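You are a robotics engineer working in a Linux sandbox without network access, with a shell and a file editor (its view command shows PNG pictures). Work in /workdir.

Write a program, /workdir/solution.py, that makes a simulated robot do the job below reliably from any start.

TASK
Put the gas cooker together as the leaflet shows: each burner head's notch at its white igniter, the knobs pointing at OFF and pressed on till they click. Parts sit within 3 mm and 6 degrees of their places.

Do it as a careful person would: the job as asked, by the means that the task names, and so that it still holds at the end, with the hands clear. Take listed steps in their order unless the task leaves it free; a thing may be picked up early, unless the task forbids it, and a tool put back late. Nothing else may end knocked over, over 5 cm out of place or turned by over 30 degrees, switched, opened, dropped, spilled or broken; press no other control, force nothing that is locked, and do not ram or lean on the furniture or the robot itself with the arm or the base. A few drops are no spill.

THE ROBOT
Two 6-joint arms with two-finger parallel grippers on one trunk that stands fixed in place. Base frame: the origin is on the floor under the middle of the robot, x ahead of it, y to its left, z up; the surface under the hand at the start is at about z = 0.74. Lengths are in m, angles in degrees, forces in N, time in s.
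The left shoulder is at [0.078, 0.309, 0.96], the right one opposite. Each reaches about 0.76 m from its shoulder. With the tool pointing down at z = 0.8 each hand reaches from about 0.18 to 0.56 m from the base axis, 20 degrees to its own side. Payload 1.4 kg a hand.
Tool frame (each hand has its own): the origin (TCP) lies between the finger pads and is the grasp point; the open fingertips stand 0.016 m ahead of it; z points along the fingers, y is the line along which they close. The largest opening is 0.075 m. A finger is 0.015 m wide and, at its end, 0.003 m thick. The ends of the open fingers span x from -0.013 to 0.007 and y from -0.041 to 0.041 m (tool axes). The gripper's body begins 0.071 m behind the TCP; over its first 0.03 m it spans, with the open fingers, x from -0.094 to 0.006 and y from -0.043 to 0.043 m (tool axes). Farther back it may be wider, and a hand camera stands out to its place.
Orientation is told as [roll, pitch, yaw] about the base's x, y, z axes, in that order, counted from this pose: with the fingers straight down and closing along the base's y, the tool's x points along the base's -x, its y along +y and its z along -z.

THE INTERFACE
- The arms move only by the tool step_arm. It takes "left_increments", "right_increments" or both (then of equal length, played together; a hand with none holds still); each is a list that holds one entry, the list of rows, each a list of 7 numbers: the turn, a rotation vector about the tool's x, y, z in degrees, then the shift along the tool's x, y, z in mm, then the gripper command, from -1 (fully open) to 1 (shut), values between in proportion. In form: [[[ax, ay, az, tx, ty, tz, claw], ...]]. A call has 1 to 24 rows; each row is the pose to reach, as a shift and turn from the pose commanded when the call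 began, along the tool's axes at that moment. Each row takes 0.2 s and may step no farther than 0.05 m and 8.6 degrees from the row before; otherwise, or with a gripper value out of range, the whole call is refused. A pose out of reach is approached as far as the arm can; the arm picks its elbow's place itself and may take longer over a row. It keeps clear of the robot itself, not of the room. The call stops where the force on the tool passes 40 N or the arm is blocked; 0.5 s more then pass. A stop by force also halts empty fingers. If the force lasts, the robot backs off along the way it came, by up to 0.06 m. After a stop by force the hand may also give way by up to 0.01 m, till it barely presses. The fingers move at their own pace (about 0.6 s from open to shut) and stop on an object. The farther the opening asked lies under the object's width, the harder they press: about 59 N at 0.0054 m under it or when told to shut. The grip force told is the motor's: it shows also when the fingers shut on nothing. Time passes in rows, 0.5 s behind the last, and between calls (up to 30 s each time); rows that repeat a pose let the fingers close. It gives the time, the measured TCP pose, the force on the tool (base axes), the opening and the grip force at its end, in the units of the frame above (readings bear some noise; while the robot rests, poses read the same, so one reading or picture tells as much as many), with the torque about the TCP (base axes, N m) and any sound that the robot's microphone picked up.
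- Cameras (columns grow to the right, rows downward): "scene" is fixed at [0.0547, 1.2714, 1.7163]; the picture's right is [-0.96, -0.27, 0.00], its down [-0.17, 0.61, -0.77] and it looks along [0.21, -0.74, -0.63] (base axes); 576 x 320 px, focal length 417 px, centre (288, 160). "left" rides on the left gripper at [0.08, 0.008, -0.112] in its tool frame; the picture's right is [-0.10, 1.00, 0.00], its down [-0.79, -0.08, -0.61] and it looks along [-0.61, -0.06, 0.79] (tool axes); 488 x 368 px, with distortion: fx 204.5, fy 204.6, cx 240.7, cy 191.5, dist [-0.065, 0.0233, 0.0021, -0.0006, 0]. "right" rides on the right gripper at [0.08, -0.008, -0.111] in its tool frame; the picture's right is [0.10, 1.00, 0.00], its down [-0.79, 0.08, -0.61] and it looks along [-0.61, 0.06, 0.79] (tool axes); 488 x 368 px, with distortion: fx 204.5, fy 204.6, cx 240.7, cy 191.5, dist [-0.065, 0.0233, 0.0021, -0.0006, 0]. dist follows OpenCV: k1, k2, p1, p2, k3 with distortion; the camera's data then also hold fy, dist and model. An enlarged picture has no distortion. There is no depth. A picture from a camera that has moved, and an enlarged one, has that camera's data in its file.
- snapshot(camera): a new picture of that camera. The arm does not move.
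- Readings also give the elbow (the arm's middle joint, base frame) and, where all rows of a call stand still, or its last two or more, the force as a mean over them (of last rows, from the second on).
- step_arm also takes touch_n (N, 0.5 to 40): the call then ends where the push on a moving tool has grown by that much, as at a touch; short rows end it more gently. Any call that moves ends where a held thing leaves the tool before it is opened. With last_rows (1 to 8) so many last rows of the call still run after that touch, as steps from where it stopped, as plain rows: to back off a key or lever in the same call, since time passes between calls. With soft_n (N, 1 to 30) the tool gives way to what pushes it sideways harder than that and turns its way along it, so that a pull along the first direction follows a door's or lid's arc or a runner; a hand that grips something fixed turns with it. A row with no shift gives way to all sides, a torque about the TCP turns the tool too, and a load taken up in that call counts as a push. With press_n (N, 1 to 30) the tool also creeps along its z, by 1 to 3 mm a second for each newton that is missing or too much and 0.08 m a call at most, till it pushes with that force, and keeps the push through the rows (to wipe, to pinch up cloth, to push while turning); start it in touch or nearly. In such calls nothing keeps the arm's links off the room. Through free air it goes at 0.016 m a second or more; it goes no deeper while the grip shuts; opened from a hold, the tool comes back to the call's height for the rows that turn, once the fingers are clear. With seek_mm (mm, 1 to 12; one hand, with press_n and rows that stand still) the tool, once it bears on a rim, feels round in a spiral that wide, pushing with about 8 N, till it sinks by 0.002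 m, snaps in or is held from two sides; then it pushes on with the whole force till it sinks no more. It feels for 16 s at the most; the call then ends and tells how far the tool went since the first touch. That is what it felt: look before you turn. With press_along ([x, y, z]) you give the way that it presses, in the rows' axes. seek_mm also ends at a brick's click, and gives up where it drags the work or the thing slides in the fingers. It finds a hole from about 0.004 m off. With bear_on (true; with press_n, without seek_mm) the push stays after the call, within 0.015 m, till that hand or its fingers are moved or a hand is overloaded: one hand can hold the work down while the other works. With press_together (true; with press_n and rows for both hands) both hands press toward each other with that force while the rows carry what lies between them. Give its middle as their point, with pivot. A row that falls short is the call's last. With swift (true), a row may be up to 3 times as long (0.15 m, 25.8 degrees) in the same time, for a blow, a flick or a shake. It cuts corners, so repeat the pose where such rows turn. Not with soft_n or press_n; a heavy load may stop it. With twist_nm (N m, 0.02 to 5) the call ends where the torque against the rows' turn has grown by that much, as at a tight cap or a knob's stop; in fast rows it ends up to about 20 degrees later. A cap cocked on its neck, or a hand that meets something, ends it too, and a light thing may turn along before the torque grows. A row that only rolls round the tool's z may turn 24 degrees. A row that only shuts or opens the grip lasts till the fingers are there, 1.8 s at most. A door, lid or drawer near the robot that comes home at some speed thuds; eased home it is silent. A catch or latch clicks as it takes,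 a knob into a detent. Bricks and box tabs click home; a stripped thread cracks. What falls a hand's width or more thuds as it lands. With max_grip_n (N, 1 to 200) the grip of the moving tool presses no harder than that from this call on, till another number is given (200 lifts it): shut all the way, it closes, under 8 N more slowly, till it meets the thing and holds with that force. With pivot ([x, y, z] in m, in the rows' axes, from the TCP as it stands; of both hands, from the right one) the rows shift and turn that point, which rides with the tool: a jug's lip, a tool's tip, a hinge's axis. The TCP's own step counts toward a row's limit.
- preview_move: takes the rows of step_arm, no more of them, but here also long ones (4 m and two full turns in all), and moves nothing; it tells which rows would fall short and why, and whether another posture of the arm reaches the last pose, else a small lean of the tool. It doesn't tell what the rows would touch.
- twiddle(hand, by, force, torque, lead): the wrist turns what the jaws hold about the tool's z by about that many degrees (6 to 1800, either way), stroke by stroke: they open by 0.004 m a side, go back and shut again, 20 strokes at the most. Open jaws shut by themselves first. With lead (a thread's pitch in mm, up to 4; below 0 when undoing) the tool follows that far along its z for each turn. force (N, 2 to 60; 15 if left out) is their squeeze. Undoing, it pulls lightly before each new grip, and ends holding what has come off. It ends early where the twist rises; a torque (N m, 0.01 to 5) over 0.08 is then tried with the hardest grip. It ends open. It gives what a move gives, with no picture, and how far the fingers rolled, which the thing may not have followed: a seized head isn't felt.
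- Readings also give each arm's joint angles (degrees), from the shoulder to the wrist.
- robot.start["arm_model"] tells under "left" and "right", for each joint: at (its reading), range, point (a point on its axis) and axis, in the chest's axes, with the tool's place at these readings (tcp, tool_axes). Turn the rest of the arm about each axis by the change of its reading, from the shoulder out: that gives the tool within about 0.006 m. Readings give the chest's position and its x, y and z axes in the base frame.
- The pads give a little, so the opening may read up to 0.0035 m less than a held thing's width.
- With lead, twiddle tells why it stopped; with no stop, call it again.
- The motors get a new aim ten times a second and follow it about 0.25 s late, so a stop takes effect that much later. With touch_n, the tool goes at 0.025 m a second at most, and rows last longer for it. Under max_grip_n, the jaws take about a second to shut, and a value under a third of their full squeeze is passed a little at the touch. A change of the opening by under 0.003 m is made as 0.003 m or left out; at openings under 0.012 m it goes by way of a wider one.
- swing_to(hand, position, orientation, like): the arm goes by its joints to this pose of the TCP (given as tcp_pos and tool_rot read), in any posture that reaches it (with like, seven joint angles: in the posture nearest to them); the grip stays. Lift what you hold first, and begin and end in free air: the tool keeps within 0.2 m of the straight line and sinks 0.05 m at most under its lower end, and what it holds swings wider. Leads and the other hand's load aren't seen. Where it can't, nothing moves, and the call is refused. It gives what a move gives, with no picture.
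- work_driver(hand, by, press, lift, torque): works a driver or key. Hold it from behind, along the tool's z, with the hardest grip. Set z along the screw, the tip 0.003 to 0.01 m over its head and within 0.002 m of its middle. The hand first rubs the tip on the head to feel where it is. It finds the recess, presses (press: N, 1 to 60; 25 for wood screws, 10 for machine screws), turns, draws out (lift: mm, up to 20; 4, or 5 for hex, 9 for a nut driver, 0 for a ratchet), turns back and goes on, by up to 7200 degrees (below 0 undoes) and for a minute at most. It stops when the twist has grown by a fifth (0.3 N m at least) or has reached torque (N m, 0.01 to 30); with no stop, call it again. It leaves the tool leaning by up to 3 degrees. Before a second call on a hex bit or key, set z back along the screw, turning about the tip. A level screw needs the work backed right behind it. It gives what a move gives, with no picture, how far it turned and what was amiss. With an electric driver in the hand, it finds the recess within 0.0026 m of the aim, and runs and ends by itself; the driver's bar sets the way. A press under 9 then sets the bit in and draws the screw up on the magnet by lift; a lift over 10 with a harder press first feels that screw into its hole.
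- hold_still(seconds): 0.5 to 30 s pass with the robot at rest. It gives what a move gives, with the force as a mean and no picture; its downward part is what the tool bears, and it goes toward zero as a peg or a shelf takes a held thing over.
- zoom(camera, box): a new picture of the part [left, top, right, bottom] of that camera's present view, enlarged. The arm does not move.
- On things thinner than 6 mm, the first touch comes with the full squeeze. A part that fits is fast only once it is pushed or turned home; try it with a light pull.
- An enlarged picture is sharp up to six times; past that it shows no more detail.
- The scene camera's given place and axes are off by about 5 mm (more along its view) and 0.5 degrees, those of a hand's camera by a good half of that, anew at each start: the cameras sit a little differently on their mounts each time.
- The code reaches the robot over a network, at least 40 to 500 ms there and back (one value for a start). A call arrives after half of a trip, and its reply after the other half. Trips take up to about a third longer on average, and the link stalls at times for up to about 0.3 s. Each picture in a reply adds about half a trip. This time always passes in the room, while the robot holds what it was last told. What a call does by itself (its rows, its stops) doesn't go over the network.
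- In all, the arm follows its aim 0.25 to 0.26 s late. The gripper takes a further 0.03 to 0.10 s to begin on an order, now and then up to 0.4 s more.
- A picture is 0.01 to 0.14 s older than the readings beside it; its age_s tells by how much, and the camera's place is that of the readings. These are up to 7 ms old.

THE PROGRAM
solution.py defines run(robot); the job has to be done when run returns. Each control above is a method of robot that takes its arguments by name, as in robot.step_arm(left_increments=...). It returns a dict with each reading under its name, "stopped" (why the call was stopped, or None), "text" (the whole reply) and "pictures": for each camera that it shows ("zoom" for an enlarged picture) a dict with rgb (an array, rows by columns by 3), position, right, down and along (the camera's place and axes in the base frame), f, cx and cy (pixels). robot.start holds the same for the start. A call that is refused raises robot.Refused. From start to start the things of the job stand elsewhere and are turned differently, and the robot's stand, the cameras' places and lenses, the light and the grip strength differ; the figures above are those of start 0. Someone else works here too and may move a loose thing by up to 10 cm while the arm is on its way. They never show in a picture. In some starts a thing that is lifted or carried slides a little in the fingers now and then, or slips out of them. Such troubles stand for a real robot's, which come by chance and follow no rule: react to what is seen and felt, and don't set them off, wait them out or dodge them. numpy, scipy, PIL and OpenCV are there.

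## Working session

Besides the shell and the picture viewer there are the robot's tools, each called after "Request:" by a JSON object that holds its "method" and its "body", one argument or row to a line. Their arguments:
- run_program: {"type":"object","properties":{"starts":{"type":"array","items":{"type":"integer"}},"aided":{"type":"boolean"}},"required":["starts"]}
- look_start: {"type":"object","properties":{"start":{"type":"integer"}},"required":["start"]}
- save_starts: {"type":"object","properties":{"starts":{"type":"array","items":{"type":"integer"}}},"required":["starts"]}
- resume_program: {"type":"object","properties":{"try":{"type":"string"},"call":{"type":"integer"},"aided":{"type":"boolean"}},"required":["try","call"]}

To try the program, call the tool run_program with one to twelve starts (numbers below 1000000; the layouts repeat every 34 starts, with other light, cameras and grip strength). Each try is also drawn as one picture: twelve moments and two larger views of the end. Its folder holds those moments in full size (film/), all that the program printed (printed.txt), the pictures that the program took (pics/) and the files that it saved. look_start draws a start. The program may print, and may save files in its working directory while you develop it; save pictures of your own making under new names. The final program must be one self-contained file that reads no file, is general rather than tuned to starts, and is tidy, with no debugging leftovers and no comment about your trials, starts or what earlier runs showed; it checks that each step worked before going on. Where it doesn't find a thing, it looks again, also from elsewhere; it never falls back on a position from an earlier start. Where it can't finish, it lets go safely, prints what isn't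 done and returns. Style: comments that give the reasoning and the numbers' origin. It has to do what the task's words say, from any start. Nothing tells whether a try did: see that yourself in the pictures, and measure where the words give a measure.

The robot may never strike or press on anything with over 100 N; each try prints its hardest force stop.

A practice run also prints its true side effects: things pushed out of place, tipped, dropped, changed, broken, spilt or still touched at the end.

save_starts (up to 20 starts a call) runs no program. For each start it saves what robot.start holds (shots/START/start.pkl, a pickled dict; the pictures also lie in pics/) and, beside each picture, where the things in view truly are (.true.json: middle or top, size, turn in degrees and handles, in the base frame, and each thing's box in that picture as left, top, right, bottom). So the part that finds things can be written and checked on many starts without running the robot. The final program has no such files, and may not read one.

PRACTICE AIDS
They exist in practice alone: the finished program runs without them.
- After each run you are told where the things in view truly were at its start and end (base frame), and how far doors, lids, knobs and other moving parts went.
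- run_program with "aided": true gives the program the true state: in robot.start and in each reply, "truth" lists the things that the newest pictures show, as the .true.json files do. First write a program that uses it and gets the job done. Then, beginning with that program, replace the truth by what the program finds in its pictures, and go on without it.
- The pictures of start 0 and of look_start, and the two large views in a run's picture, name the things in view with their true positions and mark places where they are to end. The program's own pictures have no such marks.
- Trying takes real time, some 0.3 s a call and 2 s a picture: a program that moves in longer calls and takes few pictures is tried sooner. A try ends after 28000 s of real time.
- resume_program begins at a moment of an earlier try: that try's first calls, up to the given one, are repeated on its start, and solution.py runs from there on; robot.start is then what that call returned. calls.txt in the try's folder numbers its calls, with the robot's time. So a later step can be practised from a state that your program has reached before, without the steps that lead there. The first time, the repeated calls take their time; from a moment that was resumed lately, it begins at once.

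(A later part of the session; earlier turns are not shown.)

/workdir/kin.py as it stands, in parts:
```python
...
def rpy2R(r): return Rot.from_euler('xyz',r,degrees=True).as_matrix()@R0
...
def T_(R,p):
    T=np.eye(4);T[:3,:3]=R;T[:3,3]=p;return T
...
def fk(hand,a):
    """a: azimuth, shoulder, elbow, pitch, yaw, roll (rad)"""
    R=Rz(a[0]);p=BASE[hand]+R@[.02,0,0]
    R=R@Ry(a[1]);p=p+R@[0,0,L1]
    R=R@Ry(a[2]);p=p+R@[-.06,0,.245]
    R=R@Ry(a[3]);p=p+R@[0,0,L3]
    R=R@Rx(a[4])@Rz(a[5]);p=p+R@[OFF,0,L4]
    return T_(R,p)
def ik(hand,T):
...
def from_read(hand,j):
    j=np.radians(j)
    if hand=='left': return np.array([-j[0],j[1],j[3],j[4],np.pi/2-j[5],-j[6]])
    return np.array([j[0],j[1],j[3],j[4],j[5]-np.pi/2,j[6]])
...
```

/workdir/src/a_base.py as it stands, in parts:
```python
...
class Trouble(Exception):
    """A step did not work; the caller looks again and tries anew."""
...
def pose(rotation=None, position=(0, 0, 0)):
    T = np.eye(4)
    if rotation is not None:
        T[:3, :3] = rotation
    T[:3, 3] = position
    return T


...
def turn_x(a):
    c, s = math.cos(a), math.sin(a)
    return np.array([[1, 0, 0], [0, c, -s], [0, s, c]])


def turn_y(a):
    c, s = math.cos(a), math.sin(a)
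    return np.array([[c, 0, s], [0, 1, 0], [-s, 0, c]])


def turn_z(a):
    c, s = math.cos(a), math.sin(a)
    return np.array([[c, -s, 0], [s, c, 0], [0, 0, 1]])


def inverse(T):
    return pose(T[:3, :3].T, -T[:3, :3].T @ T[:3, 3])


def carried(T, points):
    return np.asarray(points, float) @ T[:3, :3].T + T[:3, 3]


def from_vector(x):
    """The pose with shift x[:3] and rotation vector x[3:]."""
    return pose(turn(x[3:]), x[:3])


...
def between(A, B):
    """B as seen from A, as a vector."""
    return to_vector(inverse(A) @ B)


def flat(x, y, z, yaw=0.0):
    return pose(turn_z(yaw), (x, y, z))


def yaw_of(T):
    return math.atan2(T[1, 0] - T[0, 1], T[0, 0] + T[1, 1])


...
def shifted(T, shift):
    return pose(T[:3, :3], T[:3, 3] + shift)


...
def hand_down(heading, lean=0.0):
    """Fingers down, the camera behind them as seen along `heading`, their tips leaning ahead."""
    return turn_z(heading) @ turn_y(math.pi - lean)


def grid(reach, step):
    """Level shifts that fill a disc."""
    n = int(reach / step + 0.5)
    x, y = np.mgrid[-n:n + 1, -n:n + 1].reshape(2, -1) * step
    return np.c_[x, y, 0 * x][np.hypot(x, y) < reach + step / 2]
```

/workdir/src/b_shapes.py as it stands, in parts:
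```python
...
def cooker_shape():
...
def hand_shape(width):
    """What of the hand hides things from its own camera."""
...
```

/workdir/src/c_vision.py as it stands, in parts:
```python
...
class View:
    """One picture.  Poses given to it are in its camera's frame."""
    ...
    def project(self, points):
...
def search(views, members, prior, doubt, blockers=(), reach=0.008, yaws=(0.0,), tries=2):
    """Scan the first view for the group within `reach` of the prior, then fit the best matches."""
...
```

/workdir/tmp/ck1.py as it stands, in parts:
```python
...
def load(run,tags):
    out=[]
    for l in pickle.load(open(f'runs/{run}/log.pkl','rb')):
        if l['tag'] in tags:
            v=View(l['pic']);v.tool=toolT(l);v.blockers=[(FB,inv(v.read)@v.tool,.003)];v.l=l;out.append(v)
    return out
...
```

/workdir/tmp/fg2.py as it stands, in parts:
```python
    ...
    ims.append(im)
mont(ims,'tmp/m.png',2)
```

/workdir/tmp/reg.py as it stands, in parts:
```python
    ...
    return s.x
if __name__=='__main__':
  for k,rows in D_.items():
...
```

```bash
cd /workdir/src; cat > d_arm.py <<'E'
# ---------------------------------------------------------------- the arms

# The chain of robot.start["arm_model"]: azimuth, shoulder, elbow, wrist pitch, yaw and roll.
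UPPER, FORE, BEND = 0.264, math.hypot(0.06, 0.245), math.atan2(0.06, 0.245)
WRIST, TOOL = 0.0741, np.array([0.044, 0, 0.1663])
LOW = np.array([-110, -84, 22, -86, -86, -116]) * DEG   # the joints' ranges, less about 2 degrees
HIGH = np.array([110, 114, 170, 86, 86, 116]) * DEG
FRICTION = np.array([0.17, 0.8, 0.55, 0.45, 0.55, 0.4]) * DEG   # how far each joint trails its command
PLAY = 0.17 * DEG                                       # the azimuth's gear play, to each side
OPEN = 0.075
FLIP = np.diag([-1.0, 1, -1])                           # the tool's axes at roll = pitch = yaw = 0


def forward(q):
    """The tool's pose, from the foot of the arm."""
    a, b, c = q[1], q[1] + q[2], q[1] + q[2] + q[3]
    out = 0.02 + UPPER * math.sin(a) + FORE * math.sin(b - BEND) + WRIST * math.sin(c)
    up = UPPER * math.cos(a) + FORE * math.cos(b - BEND) + WRIST * math.cos(c)
    R = turn_z(q[0]) @ turn_y(c) @ turn_x(q[4]) @ turn_z(q[5])
    return pose(R, np.array([out * math.cos(q[0]), out * math.sin(q[0]), up]) + R @ TOOL)


def backward(T):
    """The joint angles for a tool pose, elbow up; None if the arm is too short."""
    x, y, z = T[:3, 3] - T[:3, :3] @ TOOL
    azimuth = math.atan2(y, x)
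    R = turn_z(-azimuth) @ T[:3, :3]
    pitch = math.atan2(R[0, 2], R[2, 2]) % (2 * math.pi)
    out, up = math.hypot(x, y) - 0.02 - WRIST * math.sin(pitch), z - WRIST * math.cos(pitch)
    cosine = (out * out + up * up - UPPER ** 2 - FORE ** 2) / (2 * UPPER * FORE)
    if abs(cosine) > 1:
        return None
    bend = math.acos(cosine)
    shoulder = math.atan2(out, up) - math.atan2(FORE * math.sin(bend), UPPER + FORE * cosine)
    return np.array([azimuth, shoulder, bend + BEND, pitch - shoulder - bend - BEND,
                     -math.asin(max(-1.0, min(1.0, R[1, 2]))), math.atan2(R[1, 0], R[1, 1])])


class Arm:
    """One arm with its camera.  `q` are the joints as read; `tool` is where the hand really is."""

    def __init__(self, robot, name, error):
        self.robot, self.name = robot, name
        self.foot = np.array([0.06, 0.3 if name == "left" else -0.3, 0.96])
        self.error = error                              # six joint offsets and a shift of the foot
        self.lead = np.array([-FRICTION, FRICTION])     # command less reading, moving down and up
        self.q, self.play, self.opening = None, 0.0, OPEN
        self.note(robot.start)
        self.aim = None                                 # the joints last commanded, where known
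        self.lens = View(robot.start["pictures"][name])
        self.told_mount = inverse(shifted(forward(self.q), self.foot)) @ self.lens.told
        self.mount = self.told_mount                    # the camera in the tool's frame
        self.load = None                                # the part in the fingers

    def note(self, reply):
        roll, pitch, yaw = np.array(reply[self.name + "_tool_rot"]) * DEG
        self.note_pose(pose(turn_z(yaw) @ turn_y(pitch) @ turn_x(roll) @ FLIP, reply[self.name + "_tcp_pos"]))
        self.width, self.reply = reply[self.name + "_width"], reply

    def note_pose(self, T):
        q = backward(shifted(T, -self.foot))
        if q is not None:
            if self.q is not None:
                self.play = np.clip(self.play - (q[0] - self.q[0]), -PLAY, PLAY)
            self.q = q

    def tool_at(self, q, play=0.0):
        q = q + self.error[:6]
        q[0] += play
        return shifted(forward(q), self.foot + self.error[6:])

    @property
    def tool(self):
        return self.tool_at(self.q, self.play)

    @property
    def eye(self):
        return self.tool @ self.mount

    def joints(self, T, margin=0.0):
        """The readings that put the tool at T; None if out of reach."""
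        q = backward(shifted(T, -self.foot - self.error[6:]))
        if q is not None:
            q -= self.error[:6]
            if (q > LOW + margin).all() and (q < HIGH - margin).all():
                return q
        return None

    def line(self, start, end):
        """Joint angles along the straight way between two tool poses."""
        way = between(start, end)
        count = 1 + int(np.linalg.norm(way[:3]) / 0.015)
        path = [self.joints(start @ from_vector(way * k / count)) for k in range(1, count + 1)]
        if any(q is None for q in path):
            raise Trouble("out of reach")
        return path

    def swing(self, q):
        """An absolute move; it also makes the commanded pose known again."""
        T = shifted(forward(q), self.foot)
        R = T[:3, :3] @ FLIP
        angles = math.atan2(R[2, 1], R[2, 2]), -math.asin(R[2, 0]), math.atan2(R[1, 0], R[0, 0])
        try:
            self.note(self.robot.swing_to(hand=self.name, position=T[:3, 3].tolist(),
                                          orientation=[a / DEG for a in angles]))
        except self.robot.Refused as refusal:
            raise Trouble(f"swing refused: {refusal}")
        self.aim = None if self.reply["stopped"] else q

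    def send(self, aims, **options):
        """Command joint angles, one set a row; gives why the arm was stopped, if it was."""
        claw = 1 - 2 * self.opening / OPEN
        last, poses = forward(self.aim), []
        for q in aims:                                  # split what exceeds a row's 50 mm and 8.6 degrees
            way = between(last, forward(q))
            count = 1 + int(max(np.linalg.norm(way[:3]) / 0.048, np.linalg.norm(way[3:]) / (8.3 * DEG)))
            poses += [last @ from_vector(way * k / count) for k in range(1, count + 1)]
            last = poses[-1]
        start = forward(self.aim)
        for first in range(0, len(poses), 24):
            ways = [between(start, T) for T in poses[first:first + 24]]
            rows = [[*(way[3:] / DEG).tolist(), *(way[:3] / MM).tolist(), claw] for way in ways]
            self.note(self.robot.step_arm(**{self.name + "_increments": [rows]}, **options))
            if self.reply["stopped"]:
                self.aim = None
                return self.reply["stopped"]
            start = start @ from_vector(ways[-1])
        self.aim = aims[-1]
        return None

    def follow(self, path, speed=0.15, free=True):
        """Move through joint angles, each joint commanded ahead by its friction and its play.

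        In `free` air the arm has to arrive, and its lag there refines the friction figures."""
        if self.aim is None:
            self.swing(self.q)
        here = self.q + [self.play, 0, 0, 0, 0, 0]
        path = np.array([here, *path])
        ways = [between(forward(a), forward(b)) for a, b in zip(path, path[1:])]
        # Turning the hand by a radian counts like 0.25 m of travel.
        ends = np.cumsum([0] + [max(np.linalg.norm(w[:3]), 0.25 * np.linalg.norm(w[3:]), 1e-6) for w in ways])
        count = math.ceil(ends[-1] / (0.2 * speed))
        if count > 2:                                   # start and stop at half speed
            marks = np.r_[0, np.arange(0.5, count), count] / count
        else:
            marks = np.arange(count + 1) / count
        steps = np.column_stack([np.interp(marks * ends[-1], ends, column) for column in path.T])
        moves = np.diff(steps, axis=0)
        moving = np.abs(moves).sum(0) > 0.05 * DEG      # less is below what a joint can do
        aims = steps[1:] + np.where(moves > 0, self.lead[1], self.lead[0]) * moving
        aims[:, 0] += np.sign(moves[:, 0]) * PLAY if moving[0] else -self.play
        stopped = self.send(aims)
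        if stopped:
            raise Trouble(f"stopped: {stopped}")
        if free:
            lag = self.aim - self.q
            if np.abs(lag).max() > 3 * DEG:
                self.aim = None
                raise Trouble("the arm fell short")
            last = moves[-2:].sum(0)
            for j in np.flatnonzero((np.abs(last) > 0.4 * DEG) & (last * moves[-1] > 0)):
                way = int(last[j] > 0)
                usual = FRICTION[j] * (2 * way - 1)
                self.lead[way, j] += 0.3 * (np.clip(lag[j], usual - 0.5 * DEG, usual + 0.5 * DEG) - self.lead[way, j])

    def move(self, T, speed=0.08, free=True):
        self.follow(self.line(self.tool, T), speed, free)

    def set_fingers(self, opening, **options):
        """Open or shut on the spot."""
        if self.aim is None:
            self.swing(self.q)
        self.opening = min(opening, OPEN)
        self.send([self.aim] * 2, **options)

    def picture(self, points=None, margin=0.0):
        """A picture from the hand: all of it, or enlarged round world points."""
        box = None
        if points is not None:
            points = carried(inverse(self.eye), points)
            pixels, size = self.lens.project(points), self.lens.size
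            pad = margin / np.linalg.norm(points, axis=1).min() * self.lens.focal[0]
            low, high = np.maximum(pixels.min(0) - pad, 0), np.minimum(pixels.max(0) + pad, size)
            half = size / 2 * max(1 / 6, *((high - low) / size))    # sharp up to six times
            middle = np.clip((low + high) / 2, half, size - half)
            if half[0] < 0.4 * size[0]:
                box = [*(middle - half).tolist(), *(middle + half).tolist()]
        reply = self.robot.zoom(camera=self.name, box=box) if box else self.robot.snapshot(camera=self.name)
        view = View(reply["pictures"]["zoom" if box else self.name])
        self.note_pose(view.told @ inverse(self.told_mount))
        return view


E
cd /workdir; cat > build.sh <<'E'
#!/bin/bash
cat /workdir/src/[a-z]_*.py > /workdir/main.py
E
chmod +x build.sh; ./build.sh
cat > solution.py <<'E'
import sys,pickle
sys.path.insert(0,'/workdir')
from main import *
np.set_printoptions(precision=3,suppress=True,linewidth=200)
def run(robot):
    out=open('out.txt','w');sys.stdout=out
    L=Arm(robot,'left',np.zeros(9));R=Arm(robot,'right',np.zeros(9))
    ck=robot.start['truth'][0];C=flat(*ck['centre'][:2],HOB,ck['yaw']*DEG)@flat(-.015,0,0)
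    R.swing(R.joints(pose(hand_down(-.4,.1),[.28,-.4,.97])))
    # platform probe
    for y in(-.3,-.15,-.45):
      for z in(.76,.8):
        res=[]
        for x in np.arange(.3,.13,-.02):
            for hd in (0,90):
                T=pose(hand_down(math.atan2(y+.3,x-.06)*.5+hd*DEG),[x,y,z]);q=R.joints(T)
                if q is None: res.append('%.2f/%d ik'%(x,hd));continue
                w=between(forward(R.aim),forward(q))
                t=robot.preview_move(right_increments=[[[*(w[3:]/DEG).tolist(),*(w[:3]/MM).tolist(),-1]]])['text']
                if 'every' not in t: res.append('%.2f/%d %s'%(x,hd,t[:160]))
        print(y,z,res[:3])
    sh=[(cooker_shape(),np.eye(4))]
    B=carried(C,[-.102,.039,.01]);az=math.atan2(B[1]-.3,B[0]-.06)
    L.swing(L.joints(pose(hand_down(az,.4),B+[-.01,0,.07])))
    def blk(): return [(hand_shape(L.width),inverse(L.mount),.004)]
    v=L.picture();s=search([v],sh,inverse(L.eye)@C,[.02]*3+[.08]*3,blk(),.03,np.array([-4,0,4])*DEG,3);print(s.quality)
    W=L.eye@s.place;log=[];q0=L.aim.copy()
    def look():
        global W
        v=L.picture();z=L.picture(B+grid(.04,.02),.005)
        P=inverse(L.eye)@Wd[0]
        s=fit([v,z],sh,P,P,[.005]*3+[.02]*3,blk(),(12,10,8,6,4,3,2,2));Wd[0]=L.eye@s.place
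        return s
    Wd=[W];look()
    for j,st,n in[(0,.1,7),(1,.25,7),(2,.2,7),(4,.2,6)]:
        for k in list(range(1,n+1))+list(range(n-1,-n-1,-1))+list(range(-n+1,1)):
            q=q0.copy();q[j]+=k*st*DEG;L.send([q]);qr=L.q.copy();s=look()
            log.append((j,q,qr,L.q.copy(),s.place,s.quality,L.mount))
    pickle.dump(log,open('log.pkl','wb'))
    out.close();sys.stdout=sys.__stdout__
E
python3 - <<'E'
import sys;sys.path.insert(0,'/workdir')
import main,kin,numpy as np
q=np.radians([20,30,80,50,-20,70]);T=main.forward(q);print(np.abs(kin.fk('left',q)-main.shifted(T,kin.BASE['left'])).max(),np.degrees(main.backward(T)))
E
```

```text
4.440892098500626e-16 [ 20.  30.  80.  50. -20.  70.]
```

Request:
{"method": "run_program", "body": {
  "starts": [2],
  "aided": true
}}

```text
start 2: the program ran to its end; ended at 168 s after 435 calls; force stops 0; side effects: none; picture: runs/010_start2/film.png
truly, at the start (base frame, m): gas cooker middle [0.559, 0.215, 0.786], turned -91.0 degrees; burner tray middle [0.386, 0.592, 0.747], turned 164.0 degrees; large burner head middle [0.31, -0.032, 0.753], turned 10.0 degrees; brass flame ring middle [0.325, 0.053, 0.747], turned 177.0 degrees; large burner cap middle [0.366, 0.431, 0.747], turned 173.0 degrees; pan support middle [0.596, 0.623, 0.77], turned 95.0 degrees; burner tray middle [0.449, -0.191, 0.747], turned -144.0 degrees; small burner head middle [0.335, 0.324, 0.753], turned 102.0 degrees; small burner cap middle [0.354, 0.132, 0.747], turned -100.0 degrees; pan support middle [0.674, -0.151, 0.77], turned 50.0 degrees; control knob middle [0.348, 0.202, 0.75], turned 95.0 degrees; control knob middle [0.374, 0.259, 0.75], turned 179.0 degrees
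truly, at the end (base frame, m): gas cooker middle [0.559, 0.215, 0.786], turned -91.0 degrees; burner tray middle [0.386, 0.592, 0.747], turned 164.0 degrees; large burner head middle [0.31, -0.032, 0.753], turned 10.0 degrees; brass flame ring middle [0.325, 0.053, 0.747], turned 177.0 degrees; large burner cap middle [0.366, 0.431, 0.747], turned 173.0 degrees; pan support middle [0.596, 0.623, 0.77], turned 95.0 degrees; burner tray middle [0.449, -0.191, 0.747], turned -144.0 degrees; small burner head middle [0.335, 0.324, 0.753], turned 102.0 degrees; small burner cap middle [0.354, 0.132, 0.747], turned -100.0 degrees; pan support middle [0.674, -0.151, 0.77], turned 50.0 degrees; control knob middle [0.348, 0.202, 0.75], turned 95.0 degrees; control knob middle [0.374, 0.259, 0.75], turned 179.0 degrees; cooker leaflet middle [0.829, 0.268, 0.873], turned -88.0 degrees
```

```bash
cd /workdir; cut -c1-420 runs/010_start2/out.txt; cat > tmp/bl.py <<'E'
import sys,pickle;sys.path.insert(0,'/workdir')
from main import *
np.set_printoptions(precision=2,suppress=True,linewidth=200)
log=pickle.load(open('runs/010_start2/log.pkl','rb'))
off=np.radians([-.1,-1.7,3.3,-4.7,-.6,.9])
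j0,c0,_,r0,P0,_,M=log[0];W=forward(r0+off)@M@P0
for j in(0,1,2,4):
    rows=[l for l in log if l[0]==j];C=[];Rr=[];Tt=[]
    for _,c,ra,r,P,q,M in rows:
        Tm=forward(r+off);Tv=W@inverse(P)@inverse(M)
        d=(Tv[:3,3]-Tm[:3,3])*1e3
        C.append((c-c0)[j]/DEG);Rr.append((r-r0)[j]/DEG);Tt.append(d)
    print(j,'cmd ',np.array(C));print('  read',np.array(Rr));Tt=np.array(Tt)
    for k in range(3): print('  d','xyz'[k],np.round(Tt[:,k],1))
print(np.array([l[5] for l in log])[::10]);print(np.abs(np.array([l[2]-l[3] for l in log])).max(0)/DEG)
E
python3 tmp/bl.py
```

```text
-0.3 0.76 ["0.22/90 right hand would fall short: row 1 (row 1: the arm would meet the robot's body; short by 0.03 m and 14.0 degrees; no clear posture reaches the last pose from he", "0.20/0 right hand would fall short: row 1 (row 1: the arm would meet the robot's body; short by 0.089 m and 9.0 degrees; no clear posture reaches the last pose from he", "0.20/90 right hand would fall short: row 1 (row 1: the arm would 
-0.3 0.8 ["0.22/0 right hand would fall short: row 1 (row 1: the arm would meet the robot's body; short by 0.032 m and 4.0 degrees; another posture of the arm reaches the last po", "0.22/90 right hand would fall short: row 1 (row 1: the arm would meet the robot's body; short by 0.013 m and 7.0 degrees; no clear posture reaches the last pose from he", "0.20/0 right hand would fall short: row 1 (row 1: the arm would me
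-0.15 0.76 ["0.24/90 right hand would fall short: row 1 (row 1: the arm would meet the robot's body; short by 0.023 m and 9.0 degrees; no clear posture reaches the last pose from he", "0.22/90 right hand would fall short: row 1 (row 1: the arm would meet the robot's body; short by 0.052 m and 21.0 degrees; no clear posture reaches the last pose from h", "0.20/90 right hand would fall short: row 1 (row 1: the arm woul
-0.15 0.8 ["0.24/90 right hand would fall short: row 1 (row 1: the arm would meet the robot's body; short by 0.015 m and 7.0 degrees; no clear posture reaches the last pose from he", "0.22/90 right hand would fall short: row 1 (row 1: the arm would meet the robot's body; short by 0.035 m and 15.0 degrees; no clear posture reaches the last pose from h", "0.20/90 right hand would fall short: row 1 (row 1: the arm would
-0.45 0.76 ["0.22/90 right hand would fall short: row 1 (row 1: the arm would meet the robot's body; short by 0.012 m and 5.0 degrees; no clear posture reaches the last pose from he", "0.20/90 right hand would fall short: row 1 (row 1: the arm would meet the robot's body; short by 0.046 m and 18.0 degrees; no clear posture reaches the last pose from h", "0.18/90 right hand would fall short: row 1 (row 1: the arm woul
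-0.45 0.8 ["0.22/90 right hand would fall short: row 1 (row 1: the arm would meet the robot's body; short by 0.007 m and 3.0 degrees; no clear posture reaches the last pose from he", "0.20/90 right hand would fall short: row 1 (row 1: the arm would meet the robot's body; short by 0.028 m and 13.0 degrees; no clear posture reaches the last pose from h", "0.18/90 right hand would fall short: row 1 (row 1: the arm would
0.7013524863107035
0 cmd  [ 0.   0.1  0.2  0.3  0.4  0.5  0.6  0.5  0.4  0.3  0.2  0.1  0.  -0.1 -0.2 -0.3 -0.4 -0.5 -0.6 -0.7 -0.8 -0.7 -0.6 -0.5 -0.4 -0.3 -0.2 -0.1]
  read [ 0.    0.11  0.25  0.27  0.42  0.52  0.62  0.62  0.58  0.58  0.51  0.46  0.4   0.37  0.31  0.23  0.14  0.1   0.09 -0.1  -0.29 -0.25 -0.22 -0.18 -0.2  -0.16 -0.07  0.02]
  d x [-0.   0.1 -0.4 -0.4 -0.2 -0.2 -0.4 -0.3 -0.4 -0.4 -0.1 -0.3 -0.3 -0.4 -0.4 -0.5 -0.4 -0.4 -0.3 -0.5 -0.3 -0.3 -0.3 -0.2 -0.2 -0.2 -0.2 -0.1]
  d y [0.  0.4 0.3 0.3 0.4 0.3 0.4 0.5 0.8 0.9 1.6 2.1 2.6 2.8 3.2 3.2 3.  3.1 3.  3.3 3.3 2.9 2.6 2.2 2.2 1.8 1.  0.3]
  d z [ 0.  -0.2 -0.2 -0.1 -0.3  0.1 -0.2 -0.2 -0.2 -0.3 -0.2 -0.1 -0.1 -0.1 -0.1 -0.2 -0.1 -0.2 -0.1 -0.1 -0.2 -0.3 -0.4 -0.3 -0.4 -0.4 -0.4 -0.3]
1 cmd  [ 0.25  0.5   0.75  1.    1.25  1.5   1.75  1.5   1.25  1.    0.75  0.5   0.25  0.   -0.25 -0.5  -0.75 -1.   -1.25 -1.5  -1.75 -1.5  -1.25 -1.   -0.75 -0.5  -0.25  0.  ]
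  read [0.23 0.18 0.34 0.31 0.95 0.96 1.5  1.74 1.67 1.68 1.68 1.6  1.63 1.69 1.44 1.54 1.44 1.   0.85 0.8  0.33 0.31 0.45 0.38 0.36 0.34 0.53 0.49]
  d x [-0.1  0.   0.   0.1  0.  -0.  -0.  -0.3 -0.1 -0.1 -0.2 -0.1 -0.2 -0.4 -0.2 -0.5 -0.4 -0.4 -0.4 -0.4 -0.2 -0.1 -0.3 -0.2 -0.1 -0.3 -0.5 -0.4]
  d y [0.6 0.5 0.6 0.6 0.6 0.8 0.6 0.9 0.4 0.7 0.9 0.7 0.6 0.6 0.7 0.7 0.8 1.  0.7 1.2 1.  1.  0.5 0.8 0.5 0.8 0.8 0.7]
  d z [-0.2 -0.2 -0.2 -0.2 -0.4 -0.2 -0.5 -0.5 -0.5 -0.5 -0.7 -0.8 -0.8 -0.7 -1.  -1.  -1.  -1.  -1.1 -1.2 -0.8 -0.7 -0.6 -0.5 -0.4 -0.5 -0.6 -0.5]
2 cmd  [ 0.2  0.4  0.6  0.8  1.   1.2  1.4  1.2  1.   0.8  0.6  0.4  0.2  0.  -0.2 -0.4 -0.6 -0.8 -1.  -1.2 -1.4 -1.2 -1.  -0.8 -0.6 -0.4 -0.2  0. ]
  read [ 0.21  0.31  0.42  0.49  0.75  0.6   0.73  0.65  0.94  0.73  0.75 -0.11 -0.17 -0.6  -0.76 -0.73 -0.96 -0.86 -0.79 -0.97 -1.46 -1.41 -1.25 -0.41 -0.3  -0.14  0.48  0.38]
  d x [-0.2 -0.2 -0.3 -0.2  0.1 -0.2  0.  -0.1  0.2 -0.   0.  -0.5 -0.6 -0.3 -0.5 -0.5 -0.6 -0.5 -0.4 -0.6 -0.3 -0.2 -0.1 -0.1  0.1 -0.2 -0.2 -0.3]
  d y [1.2 1.5 1.1 1.  0.9 1.4 1.1 1.  1.  0.9 0.7 1.2 1.4 1.5 1.1 1.1 1.3 0.7 1.2 1.  1.1 1.1 1.1 1.3 1.2 1.  1.  1.4]
  d z [-0.2 -0.3 -0.2 -0.3 -0.3 -0.3 -0.3 -0.3  0.  -0.1 -0.1 -0.1 -0.3 -0.5 -0.5 -0.5 -0.4 -0.4 -0.6 -0.5 -0.4 -0.3 -0.4 -0.1 -0.2 -0.5 -0.4 -0.3]
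4 cmd  [ 0.2  0.4  0.6  0.8  1.   1.2  1.   0.8  0.6  0.4  0.2  0.  -0.2 -0.4 -0.6 -0.8 -1.  -1.2 -1.  -0.8 -0.6 -0.4 -0.2  0. ]
  read [ 0.01  0.11  0.1   0.4   0.39  0.65  0.65  0.58  0.58  0.59  0.46  0.46  0.04  0.04  0.02 -0.33 -0.33 -0.72 -0.72 -0.65 -0.65 -0.61 -0.26 -0.26]
  d x [-0.2 -0.  -0.1 -0.3 -0.4 -0.5 -0.5 -0.2 -0.2 -0.2 -0.4 -0.5 -0.3 -0.3 -0.2 -0.  -0.1 -0.1 -0.1 -0.3 -0.2 -0.3 -0.2 -0.3]
  d y [1.4 1.5 1.6 1.2 1.8 1.3 1.2 1.4 1.4 0.8 0.9 0.8 1.6 1.6 0.5 0.9 0.9 1.  1.1 1.1 1.1 2.  1.6 1.6]
  d z [-0.4 -0.4 -0.4 -0.4 -0.3 -0.4 -0.3 -0.4 -0.3 -0.3 -0.6 -0.5 -0.4 -0.3 -0.3 -0.4 -0.4 -0.4 -0.3 -0.3 -0.4 -0.3 -0.3 -0.3]
[0.76 0.77 0.77 0.77 0.76 0.76 0.76 0.77 0.77 0.76 0.77]
[0.11 0.26 0.48 0.24 0.09 0.13]
```

```bash
cd /workdir; cat >> tmp/bl.py <<'E'
for l in log[28:84]:
    j,c,ra,r=l[:4];print(j,'%.2f'%((c-c0)[j]/DEG),(ra-r0)/DEG,(r-ra)/DEG,(forward(r)[:3,3]-forward(c)[:3,3])*1e3)
E
python3 tmp/bl.py | tail -56; tail -5 runs/010_start2/calls.txt | cut -c1-300
```

```text
1 0.25 [-0.13  0.1   0.18 -0.09 -0.19 -0.38] [ 0.11  0.13 -0.31  0.14  0.09 -0.06] [ 0.7  -1.03  6.17]
1 0.50 [-0.    0.01  0.36 -0.28 -0.08 -0.36] [-0.    0.17 -0.35  0.23 -0.02 -0.09] [ 0.99 -0.89  8.24]
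1 0.75 [-0.    0.37  0.63 -0.41 -0.02 -0.45] [ 0.   -0.03 -0.03 -0.02 -0.03 -0.03] [ 0.2  -1.02  6.2 ]
1 1.00 [ 0.02  0.37  0.6  -0.38 -0.01 -0.43] [-0.01 -0.06  0.07 -0.09 -0.03 -0.04] [ 0.48 -0.89  8.32]
1 1.25 [-0.04  0.94  0.48 -0.34 -0.09 -0.39] [ 0.04  0.01 -0.13  0.09  0.01 -0.07] [ 0.37 -0.88  6.31]
1 1.50 [-0.04  0.94  0.48 -0.34 -0.09 -0.39] [ 0.03  0.02 -0.09  0.06  0.01 -0.07] [ 0.76 -0.97  8.31]
1 1.75 [-0.08  1.48  0.33 -0.23 -0.11 -0.43] [ 0.1   0.02 -0.16  0.1   0.03 -0.02] [ 0.67 -0.75  6.77]
1 1.50 [ 0.03  1.76 -0.36  0.28 -0.11 -0.42] [-0.04 -0.02 -0.04 -0.06  0.02 -0.05] [ 0.93 -0.99  5.11]
1 1.25 [ 0.02  1.56  0.31 -0.49 -0.11 -0.43] [ 0.02  0.1  -0.26  0.08  0.03 -0.02] [ 1.25 -0.43  1.69]
1 1.00 [-0.01  1.59  0.26 -0.47 -0.12 -0.46] [ 0.02  0.09 -0.24  0.1   0.04  0.  ] [ 0.83 -0.81 -0.47]
1 0.75 [-0.03  1.55  0.16 -0.22 -0.13 -0.47] [ 0.03  0.14 -0.29  0.16  0.06  0.03] [-0.15 -1.01 -2.21]
1 0.50 [ 0.01  1.44  0.22 -0.27 -0.11 -0.43] [ 0.01  0.16 -0.27  0.12  0.05 -0.01] [-0.41 -0.78 -4.06]
1 0.25 [ 0.08  1.59  0.03 -0.14  0.01 -0.37] [-0.04  0.04 -0.17  0.04 -0.07 -0.06] [-0.68 -0.7  -6.18]
1 0.00 [ 0.04  1.56 -0.01  0.04 -0.1  -0.41] [ 0.    0.14 -0.31  0.12  0.03 -0.04] [-1.4  -0.68 -8.19]
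1 -0.25 [ 0.08  1.3   0.43 -0.54  0.01 -0.37] [-0.04  0.15 -0.33  0.14 -0.08 -0.07] [-0.84 -0.7  -9.92]
1 -0.50 [ 0.07  1.45  0.12 -0.08  0.01 -0.38] [-0.03  0.1  -0.23  0.03 -0.06 -0.05] [ -1.89  -0.77 -12.24]
1 -0.75 [-0.03  1.45 -0.46  0.2  -0.03 -0.47] [ 0.06 -0.01 -0.   -0.04 -0.04  0.  ] [ -1.39  -0.8  -11.87]
1 -1.00 [ 0.09  0.83 -0.12 -0.02 -0.08 -0.37] [-0.09  0.17 -0.35  0.16 -0.04 -0.07] [ -0.91  -0.89 -10.14]
1 -1.25 [ 0.07  0.74 -0.15 -0.01  0.01 -0.38] [-0.03  0.11 -0.34  0.16 -0.08 -0.05] [ -1.02  -0.61 -10.97]
1 -1.50 [ 0.08  0.8  -0.57  0.35  0.02 -0.37] [-0.07 -0.   -0.13  0.02 -0.04 -0.12] [ -1.26  -1.1  -11.82]
1 -1.75 [ 0.07  0.28 -0.25  0.05  0.01 -0.39] [-0.04  0.04 -0.08  0.03 -0.06 -0.06] [ -1.25  -0.89 -11.54]
1 -1.50 [ 0.    0.28 -0.22  0.02 -0.12 -0.45] [ 0.02  0.03 -0.08  0.02  0.06  0.  ] [-0.94 -0.86 -9.26]
1 -1.25 [ 0.08  0.41 -0.35  0.33  0.02 -0.37] [-0.    0.04 -0.15  0.05 -0.07 -0.06] [-1.38 -0.37 -7.47]
1 -1.00 [-0.    0.22 -0.04  0.11 -0.12 -0.45] [ 0.06  0.16 -0.35  0.21  0.06  0.02] [-1.15 -0.59 -5.19]
1 -0.75 [ 0.12  0.3  -0.24  0.22  0.03 -0.34] [-0.02  0.06 -0.12  0.01 -0.08 -0.09] [-0.65 -0.19 -2.92]
1 -0.50 [ 0.1   0.26  0.48 -0.35  0.02 -0.36] [-0.04  0.09 -0.2   0.07 -0.08 -0.09] [-0.86 -0.53 -3.41]
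1 -0.25 [ 0.05  0.35 -0.22  0.46 -0.1  -0.4 ] [ 0.02  0.18 -0.42  0.2   0.05 -0.03] [-0.79 -0.44  1.2 ]
1 0.00 [ 0.06  0.23 -0.04  0.1  -0.09 -0.39] [ 0.    0.26 -0.48  0.24  0.01 -0.05] [ 0.47 -0.33  3.43]
2 0.20 [ 0.01  0.3   0.54 -0.26 -0.11 -0.43] [ 0.01  0.15 -0.33  0.15  0.03 -0.03] [ 0.11 -0.77  1.39]
2 0.40 [-0.01  0.33  0.45 -0.19 -0.12 -0.46] [ 0.    0.07 -0.14 -0.01  0.04 -0.01] [ 1.03 -0.96  2.44]
2 0.60 [ 0.03  0.41  0.6   0.17 -0.11 -0.42] [ 0.    0.06 -0.18  0.05  0.01 -0.03] [-0.49 -0.67  1.84]
2 0.80 [ 0.04  0.41  0.58  0.19 -0.1  -0.41] [ 0.    0.02 -0.09 -0.01  0.01 -0.03] [ 0.29 -0.52  2.91]
2 1.00 [ 0.05  0.25  0.96 -0.13 -0.1  -0.4 ] [ 0.    0.1  -0.21  0.11  0.   -0.04] [ 1.   -0.33  3.51]
2 1.20 [ 0.01  0.43  0.68  0.28 -0.11 -0.44] [-0.    0.01 -0.08 -0.03  0.02 -0.02] [ 1.31 -0.76  4.35]
2 1.40 [ 0.02  0.26  0.98  0.05 -0.11 -0.43] [ 0.01  0.12 -0.24  0.13  0.02 -0.02] [ 1.99 -0.47  5.3 ]
2 1.20 [ 0.04  0.4   0.75  0.24 -0.1  -0.41] [ 0.    0.03 -0.1  -0.01  0.01 -0.04] [ 1.2  -0.41  4.22]
2 1.00 [ 0.01  0.22  1.16 -0.29 -0.11 -0.44] [ 0.06  0.14 -0.22  0.11  0.06  0.04] [ 0.87 -0.34  2.67]
2 0.80 [ 0.04  0.33  0.96 -0.11 -0.1  -0.41] [ 0.03  0.11 -0.23  0.1   0.04 -0.01] [ 0.02 -0.36  1.8 ]
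2 0.60 [ 0.07  0.36  0.81  0.01 -0.09 -0.38] [ 0.02  0.06 -0.06 -0.04  0.04 -0.03] [-0.82 -0.18  0.79]
2 0.40 [ 0.    0.5   0.02  0.26 -0.11 -0.44] [ 0.03  0.08 -0.13 -0.01  0.04 -0.02] [ 0.65 -0.59  2.58]
2 0.20 [-0.01  0.5   0.11  0.17 -0.12 -0.45] [ 0.03  0.1  -0.28  0.11  0.04 -0.  ] [-0.1  -0.79  1.64]
2 0.00 [-0.    0.41 -0.44  0.11 -0.12 -0.45] [ 0.02  0.09 -0.17  0.07  0.04  0.01] [ 1.44 -0.73  3.88]
2 -0.20 [ 0.04  0.53 -0.51  0.17 -0.1  -0.41] [ 0.01  0.06 -0.24  0.09  0.03 -0.02] [ 0.77 -0.42  2.79]
2 -0.40 [ 0.04  0.56 -0.62  0.24 -0.1  -0.41] [ 0.01  0.01 -0.11 -0.    0.03 -0.03] [-0.06 -0.46  1.75]
2 -0.60 [ 0.02  0.55 -0.65  0.18 -0.11 -0.43] [ 0.02  0.11 -0.32  0.12  0.05  0.  ] [-0.31 -0.67  1.04]
2 -0.80 [ 0.12  0.45 -0.51  0.05  0.09 -0.43] [-0.    0.15 -0.35  0.18 -0.03 -0.  ] [-1.2  -0.29  0.06]
2 -1.00 [ 0.04  0.5  -0.62 -0.09  0.   -0.41] [ 0.01  0.04 -0.17  0.05  0.01 -0.06] [-1.12 -0.8  -0.59]
2 -1.20 [ 0.05  0.57 -0.73 -0.06  0.01 -0.4 ] [ 0.02  0.06 -0.24  0.09  0.01 -0.06] [-1.63 -0.62 -1.53]
2 -1.40 [ 0.09  0.58 -1.4   0.11  0.02 -0.37] [-0.01  0.02 -0.06  0.01  0.01 -0.06] [-0.73 -0.62  0.18]
2 -1.20 [ 0.1   0.62 -1.4   0.07  0.02 -0.36] [-0.02 -0.02 -0.01 -0.04 -0.01 -0.07] [ 0.25 -0.55  1.15]
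2 -1.00 [ 0.11  0.44 -1.08 -0.17  0.03 -0.35] [-0.02  0.07 -0.16  0.11 -0.01 -0.07] [ 0.9  -0.38  2.16]
2 -0.80 [ 0.04  0.57 -0.51 -0.28  0.   -0.41] [ 0.02 -0.07  0.1  -0.12  0.01 -0.04] [-0.37 -0.66 -0.9 ]
2 -0.60 [ 0.1   0.41 -0.32 -0.4   0.03 -0.36] [-0.02  0.02  0.02 -0.04 -0.02 -0.09] [ 0.29 -0.48  0.31]
2 -0.40 [-0.02  0.48 -0.   -0.5  -0.02 -0.46] [ 0.11  0.02 -0.14 -0.02  0.04  0.03] [ 0.63 -0.34 -0.07]
2 -0.20 [ 0.17  0.57  0.39 -0.38  0.01 -0.38] [-0.07 -0.08  0.08 -0.09  0.01 -0.07] [-1.33 -0.4  -2.24]
2 0.00 [ 0.03  0.45  0.62 -0.48 -0.   -0.42] [ 0.02  0.08 -0.24  0.12  0.01 -0.04] [-0.54 -0.72 -1.07]
431 166.3 s snapshot
432 166.6 s zoom
433 167.6 s step_arm
434 167.7 s snapshot
435 167.9 s zoom
```

```bash
cd /workdir; cat > tmp/st2.py <<'E'
import sys; sys.path.insert(0,'/workdir')
from dev import *
np.set_printoptions(precision=2)
S=pickle.load(open(f'runs/007_start2/steps.pkl','rb'));Dd=[];P=[]
for i,(T,r) in enumerate(S[:96]):
    M=T_(rpy2R(r['left_tool_rot']),r['left_tcp_pos'])
    a=np.degrees(ik('left',M));c=np.degrees(ik('left',T));j=from_read('left',r['left_joint angles'])
    Dd.append(a-np.degrees(j));P.append((fk('left',j)[:3,3]-M[:3,3])*1e3)
    if 8<i<24 or 43<i<56: print(i,np.degrees(j),a-c,np.degrees(j)-c)
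print(np.mean(Dd,0),np.std(Dd,0),np.mean(P,0),np.std(P,0))
print(S[3][1]['text'] if 'text' in S[3][1] else S[3][1])
E
python3 tmp/st2.py
```

```text
9 [-6.7 38.5 73.  67.8 -0.3 -6.1] [-0.13 -0.76  0.39 -0.31 -0.27  0.47] [-0.13 -0.8   0.35 -0.26 -0.3   0.47]
10 [-6.7 38.5 73.  67.9 -0.3 -6.1] [-0.12 -0.62  0.58 -0.53 -0.36  0.48] [-0.13 -0.73  0.69 -0.57 -0.3   0.47]
11 [-6.7 38.5 72.8 68.2 -0.3 -6.1] [-0.11 -0.68  0.95 -0.74 -0.35  0.49] [-0.13 -0.66  0.84 -0.68 -0.3   0.47]
12 [-6.6 38.5 72.5 68.5 -0.3 -6.1] [-0.08 -0.55  0.8  -0.72 -0.35  0.52] [-0.03 -0.59  0.89 -0.8  -0.3   0.47]
13 [-6.6 38.5 71.9 69.  -0.3 -6.1] [-0.11 -0.51  0.65 -0.71 -0.36  0.49] [-0.03 -0.53  0.65 -0.71 -0.3   0.47]
14 [-6.7 38.6 71.7 69.4 -0.3 -6.1] [-0.1  -0.46  0.92 -0.83 -0.34  0.5 ] [-0.13 -0.38  0.81 -0.73 -0.3   0.47]
15 [-6.6 38.6 71.2 69.8 -0.3 -6.1] [-0.08 -0.37  0.72 -0.72 -0.34  0.52] [-0.03 -0.32  0.68 -0.75 -0.3   0.47]
16 [-6.6 38.6 70.9 70.4 -0.3 -6.1] [-0.06 -0.3   0.74 -0.6  -0.32  0.54] [-0.03 -0.28  0.75 -0.58 -0.3   0.47]
17 [-6.7 38.6 70.6 70.7 -0.3 -6.1] [-0.08 -0.2   0.74 -0.61 -0.31  0.52] [-0.13 -0.23  0.83 -0.7  -0.3   0.47]
18 [-6.6 38.6 70.1 71.2 -0.3 -6.1] [-0.07 -0.17  0.75 -0.64 -0.31  0.53] [-0.03 -0.19  0.72 -0.63 -0.3   0.47]
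19 [-6.6 38.6 70.1 71.3 -0.3 -6.1] [-0.07 -0.11  1.01 -0.86 -0.3   0.53] [-0.03 -0.15  1.11 -0.96 -0.3   0.47]
20 [-6.7 38.6 69.4 71.9 -0.3 -6.1] [-0.1  -0.06  0.72 -0.73 -0.31  0.5 ] [-0.13 -0.11  0.81 -0.79 -0.3   0.47]
21 [-6.6 38.6 69.  72.6 -0.3 -6.1] [-0.02 -0.07  0.76 -0.46 -0.28  0.58] [-0.03 -0.08  0.81 -0.53 -0.3   0.47]
22 [-6.6 38.6 68.7 72.9 -0.3 -6.1] [-0.04 -0.03  0.87 -0.7  -0.29  0.46] [-0.03 -0.06  0.92 -0.67 -0.3   0.47]
23 [-6.7 38.6 68.3 73.2 -0.3 -6.1] [-0.16 -0.03  0.98 -0.82 -0.29  0.44] [-0.13 -0.03  0.94 -0.81 -0.3   0.47]
44 [-6.7 36.5 73.8 69.  -0.3 -6.2] [-0.   -0.88  0.67 -0.56 -0.29  0.4 ] [-0.04 -0.91  0.78 -0.57 -0.3   0.46]
45 [-6.7 37.  73.1 69.2 -0.3 -6.3] [-0.02 -0.94  0.94 -0.78 -0.29  0.38] [-0.07 -0.91  0.9  -0.69 -0.3   0.33]
46 [-6.6 37.6 72.1 69.6 -0.3 -6.2] [-0.01 -0.8   0.62 -0.5  -0.27  0.39] [ 0.   -0.81  0.73 -0.62 -0.3   0.4 ]
47 [-6.6 38.  71.1 70.  -0.3 -6.2] [ 0.01 -0.89  0.55 -0.53 -0.3   0.31] [-0.03 -0.92  0.58 -0.55 -0.3   0.37]
48 [-6.6 38.6 70.3 70.5 -0.3 -6.2] [-0.03 -0.8   0.59 -0.36 -0.26  0.27] [-0.06 -0.84  0.64 -0.4  -0.3   0.34]
49 [-6.6 39.2 69.3 70.7 -0.3 -6.2] [-0.09 -0.8   0.6  -0.58 -0.29  0.21] [-0.09 -0.76  0.51 -0.55 -0.3   0.31]
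50 [-6.5 39.6 68.7 71.  -0.3 -6.2] [-0.06 -0.87  0.86 -0.67 -0.27  0.24] [-0.02 -0.89  0.79 -0.61 -0.3   0.28]
51 [-6.6 40.2 67.8 71.3 -0.3 -6.2] [-0.11 -0.91  0.82 -0.69 -0.29  0.19] [-0.15 -0.82  0.79 -0.67 -0.3   0.25]
52 [-6.6 40.6 67.  71.6 -0.3 -6.2] [-0.14 -0.93  0.93 -0.78 -0.29  0.16] [-0.17 -0.96  0.91 -0.74 -0.3   0.23]
53 [-6.5 41.3 65.8 72.2 -0.3 -6.2] [-0.09 -0.78  0.6  -0.49 -0.27  0.21] [-0.1  -0.81  0.64 -0.53 -0.3   0.2 ]
54 [-6.5 41.8 65.  72.4 -0.3 -6.2] [-0.12 -0.84  0.77 -0.7  -0.29  0.08] [-0.13 -0.86  0.78 -0.72 -0.3   0.17]
55 [-6.5 42.3 63.9 73.  -0.3 -6.2] [-0.16 -0.93  0.69 -0.53 -0.29  0.04] [-0.16 -0.93  0.65 -0.52 -0.3   0.14]
[-0.01 -0.   -0.02  0.01 -0.01 -0.  ] [0.04 0.05 0.07 0.06 0.04 0.05] [-0.03  0.02 -0.07] [0.19 0.23 0.22]
{'stopped': None, 'time': 116.4, 'left_tcp_pos': [0.451, 0.2506, 0.8997], 'left_tool_rot': [0.2, -0.9, -0.7], 'left_force': [5.2, -1.2, 2.4], 'left_torque': [0.08, 0.06, -0.02], 'left_width': 0.075, 'left_grip_force': 0.2, 'left_joint angles': [6.7, 38.3, 0.0, 71.5, 69.4, 90.3, 6.0], 'left_elbow': [0.242, 0.279, 1.167], 'right_tcp_pos': [0.3027, -0.3512, 0.9989], 'right_tool_rot': [-0.4, -0.4, -0.3], 'right_force': [1.9, -0.1, -0.5], 'right_torque': [-0.05, -0.06, -0.04], 'right_width': 0.075, 'right_grip_force': 0.1, 'right_joint angles': [-10.0, 3.8, 0.0, 96.3, 79.4, 90.3, -9.7], 'right_elbow': [0.0972, -0.3071, 1.223], "left joints allow a turn about the tool's z of": [130.0, -110.0], 'chest position': [0.0001, -0.0, 0.96], 'chest axes': [[1.0, 0.0, 0.0], [0.0, 1.0, 0.0], [0.0, 0.0, 1.0]]}
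```

```bash
cd /workdir; cat > tmp/lay.py <<'E'
import sys,json,glob;sys.path.insert(0,'/workdir')
from main import *
def things(s):
    out=[]
    for f in sorted(glob.glob(f'/workdir/shots/{s}/pics/*.true.json')):
        for t in json.load(open(f))['things']:
            if not any(t['name']==u['name'] and np.allclose(t['centre'],u['centre'],atol=.004) for u in out): out.append(t)
    return out
def cooker(T):
    c=[t for t in T if t['name']=='gas cooker'][0];return flat(*c['centre'][:2],HOB,c['yaw']*DEG)@flat(-.015,0,0)
if __name__=='__main__':
    np.set_printoptions(precision=3,suppress=True,linewidth=200)
    im=np.full((5*230,7*220,3),255,'u1');LF=[];Y=[]
    for s in range(34):
        T=things(s);C=cooker(T);sg=1 if C[0,1]>0 else -1
        o=np.array([s%7*220,s//7*230]);px=lambda p:tuple(int(v) for v in o+[(.85-p[1])*150,(1.1-p[0])*190+10])
        px=lambda p:tuple(int(v) for v in o+[(.85-p[1])*150,(1.2-p[0])*150+20])
        cv2.putText(im,'%d (%d)'%(s,len(T)),tuple(int(v) for v in o+[2,14]),0,.45,(0,0,0))
        for t in T:
            p=t['centre']
            if 'cooker' in t['name']:
                P=flat(*p,t['yaw']*DEG);a,b=np.array(t['size'][:2])/2
                cv2.polylines(im,[np.array([px(x) for x in carried(P,[(a,b,0),(-a,b,0),(-a,-b,0),(a,-b,0)])])],True,(0,0,200))
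                if 'leaf' in t['name']: LF.append([*(carried(inverse(C),p)[:2]*sg),(t['yaw']-yaw_of(C)/DEG+90)%180-90,*t['size']])
            else:
                cv2.circle(im,px(p),int(t['size'][0]*75+.5),(0,0,0) if 'supp' in t['name'] else (0,140,0),1)
                Y.append([*(carried(inverse(C),p)[:2]*sg),*p[:2]])
                if p[0]<.235: print(s,t['name'],p[:2],end='; ')
        for y in(.3,-.3): cv2.circle(im,px((.06,y)),3,(200,0,0),-1)
    print();print(np.min(LF,0),np.max(LF,0),len(LF));print(np.min(Y,0),np.max(Y,0))
    cv2.imwrite('tmp/m.png',im)
E
python3 tmp/lay.py
```

```text
4 brass flame ring [0.221, 0.066]; 4 large burner cap [0.221, 0.402]; 4 small burner cap [0.228, 0.176]; 4 control knob [0.229, 0.324]; 8 large burner head [0.186, -0.036]; 8 brass flame ring [0.233, 0.049]; 8 burner tray [0.229, -0.25]; 8 small burner cap [0.231, 0.134]; 8 control knob [0.225, 0.201]; 8 control knob [0.231, 0.305]; 10 brass flame ring [0.234, 0.031]; 10 large burner cap [0.232, 0.252]; 10 small burner head [0.215, 0.358]; 10 control knob [0.197, 0.108]; 10 control knob [0.233, 0.173]; 12 large burner head [0.226, 0.023]; 12 brass flame ring [0.209, 0.116]; 12 large burner cap [0.23, 0.402]; 12 small burner head [0.214, 0.518]; 12 small burner cap [0.23, 0.185]; 12 control knob [0.215, 0.25]; 23 small burner head [0.207, 0.371]; 23 control knob [0.186, 0.183]; 27 control knob [0.227, 0.265]; 
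[0.011 0.283 5.    0.42  0.193 0.265] [0.011 0.283 5.    0.42  0.193 0.265] 1
[-0.56  -0.294  0.186 -0.391] [0.571 0.219 0.755 0.745]
```

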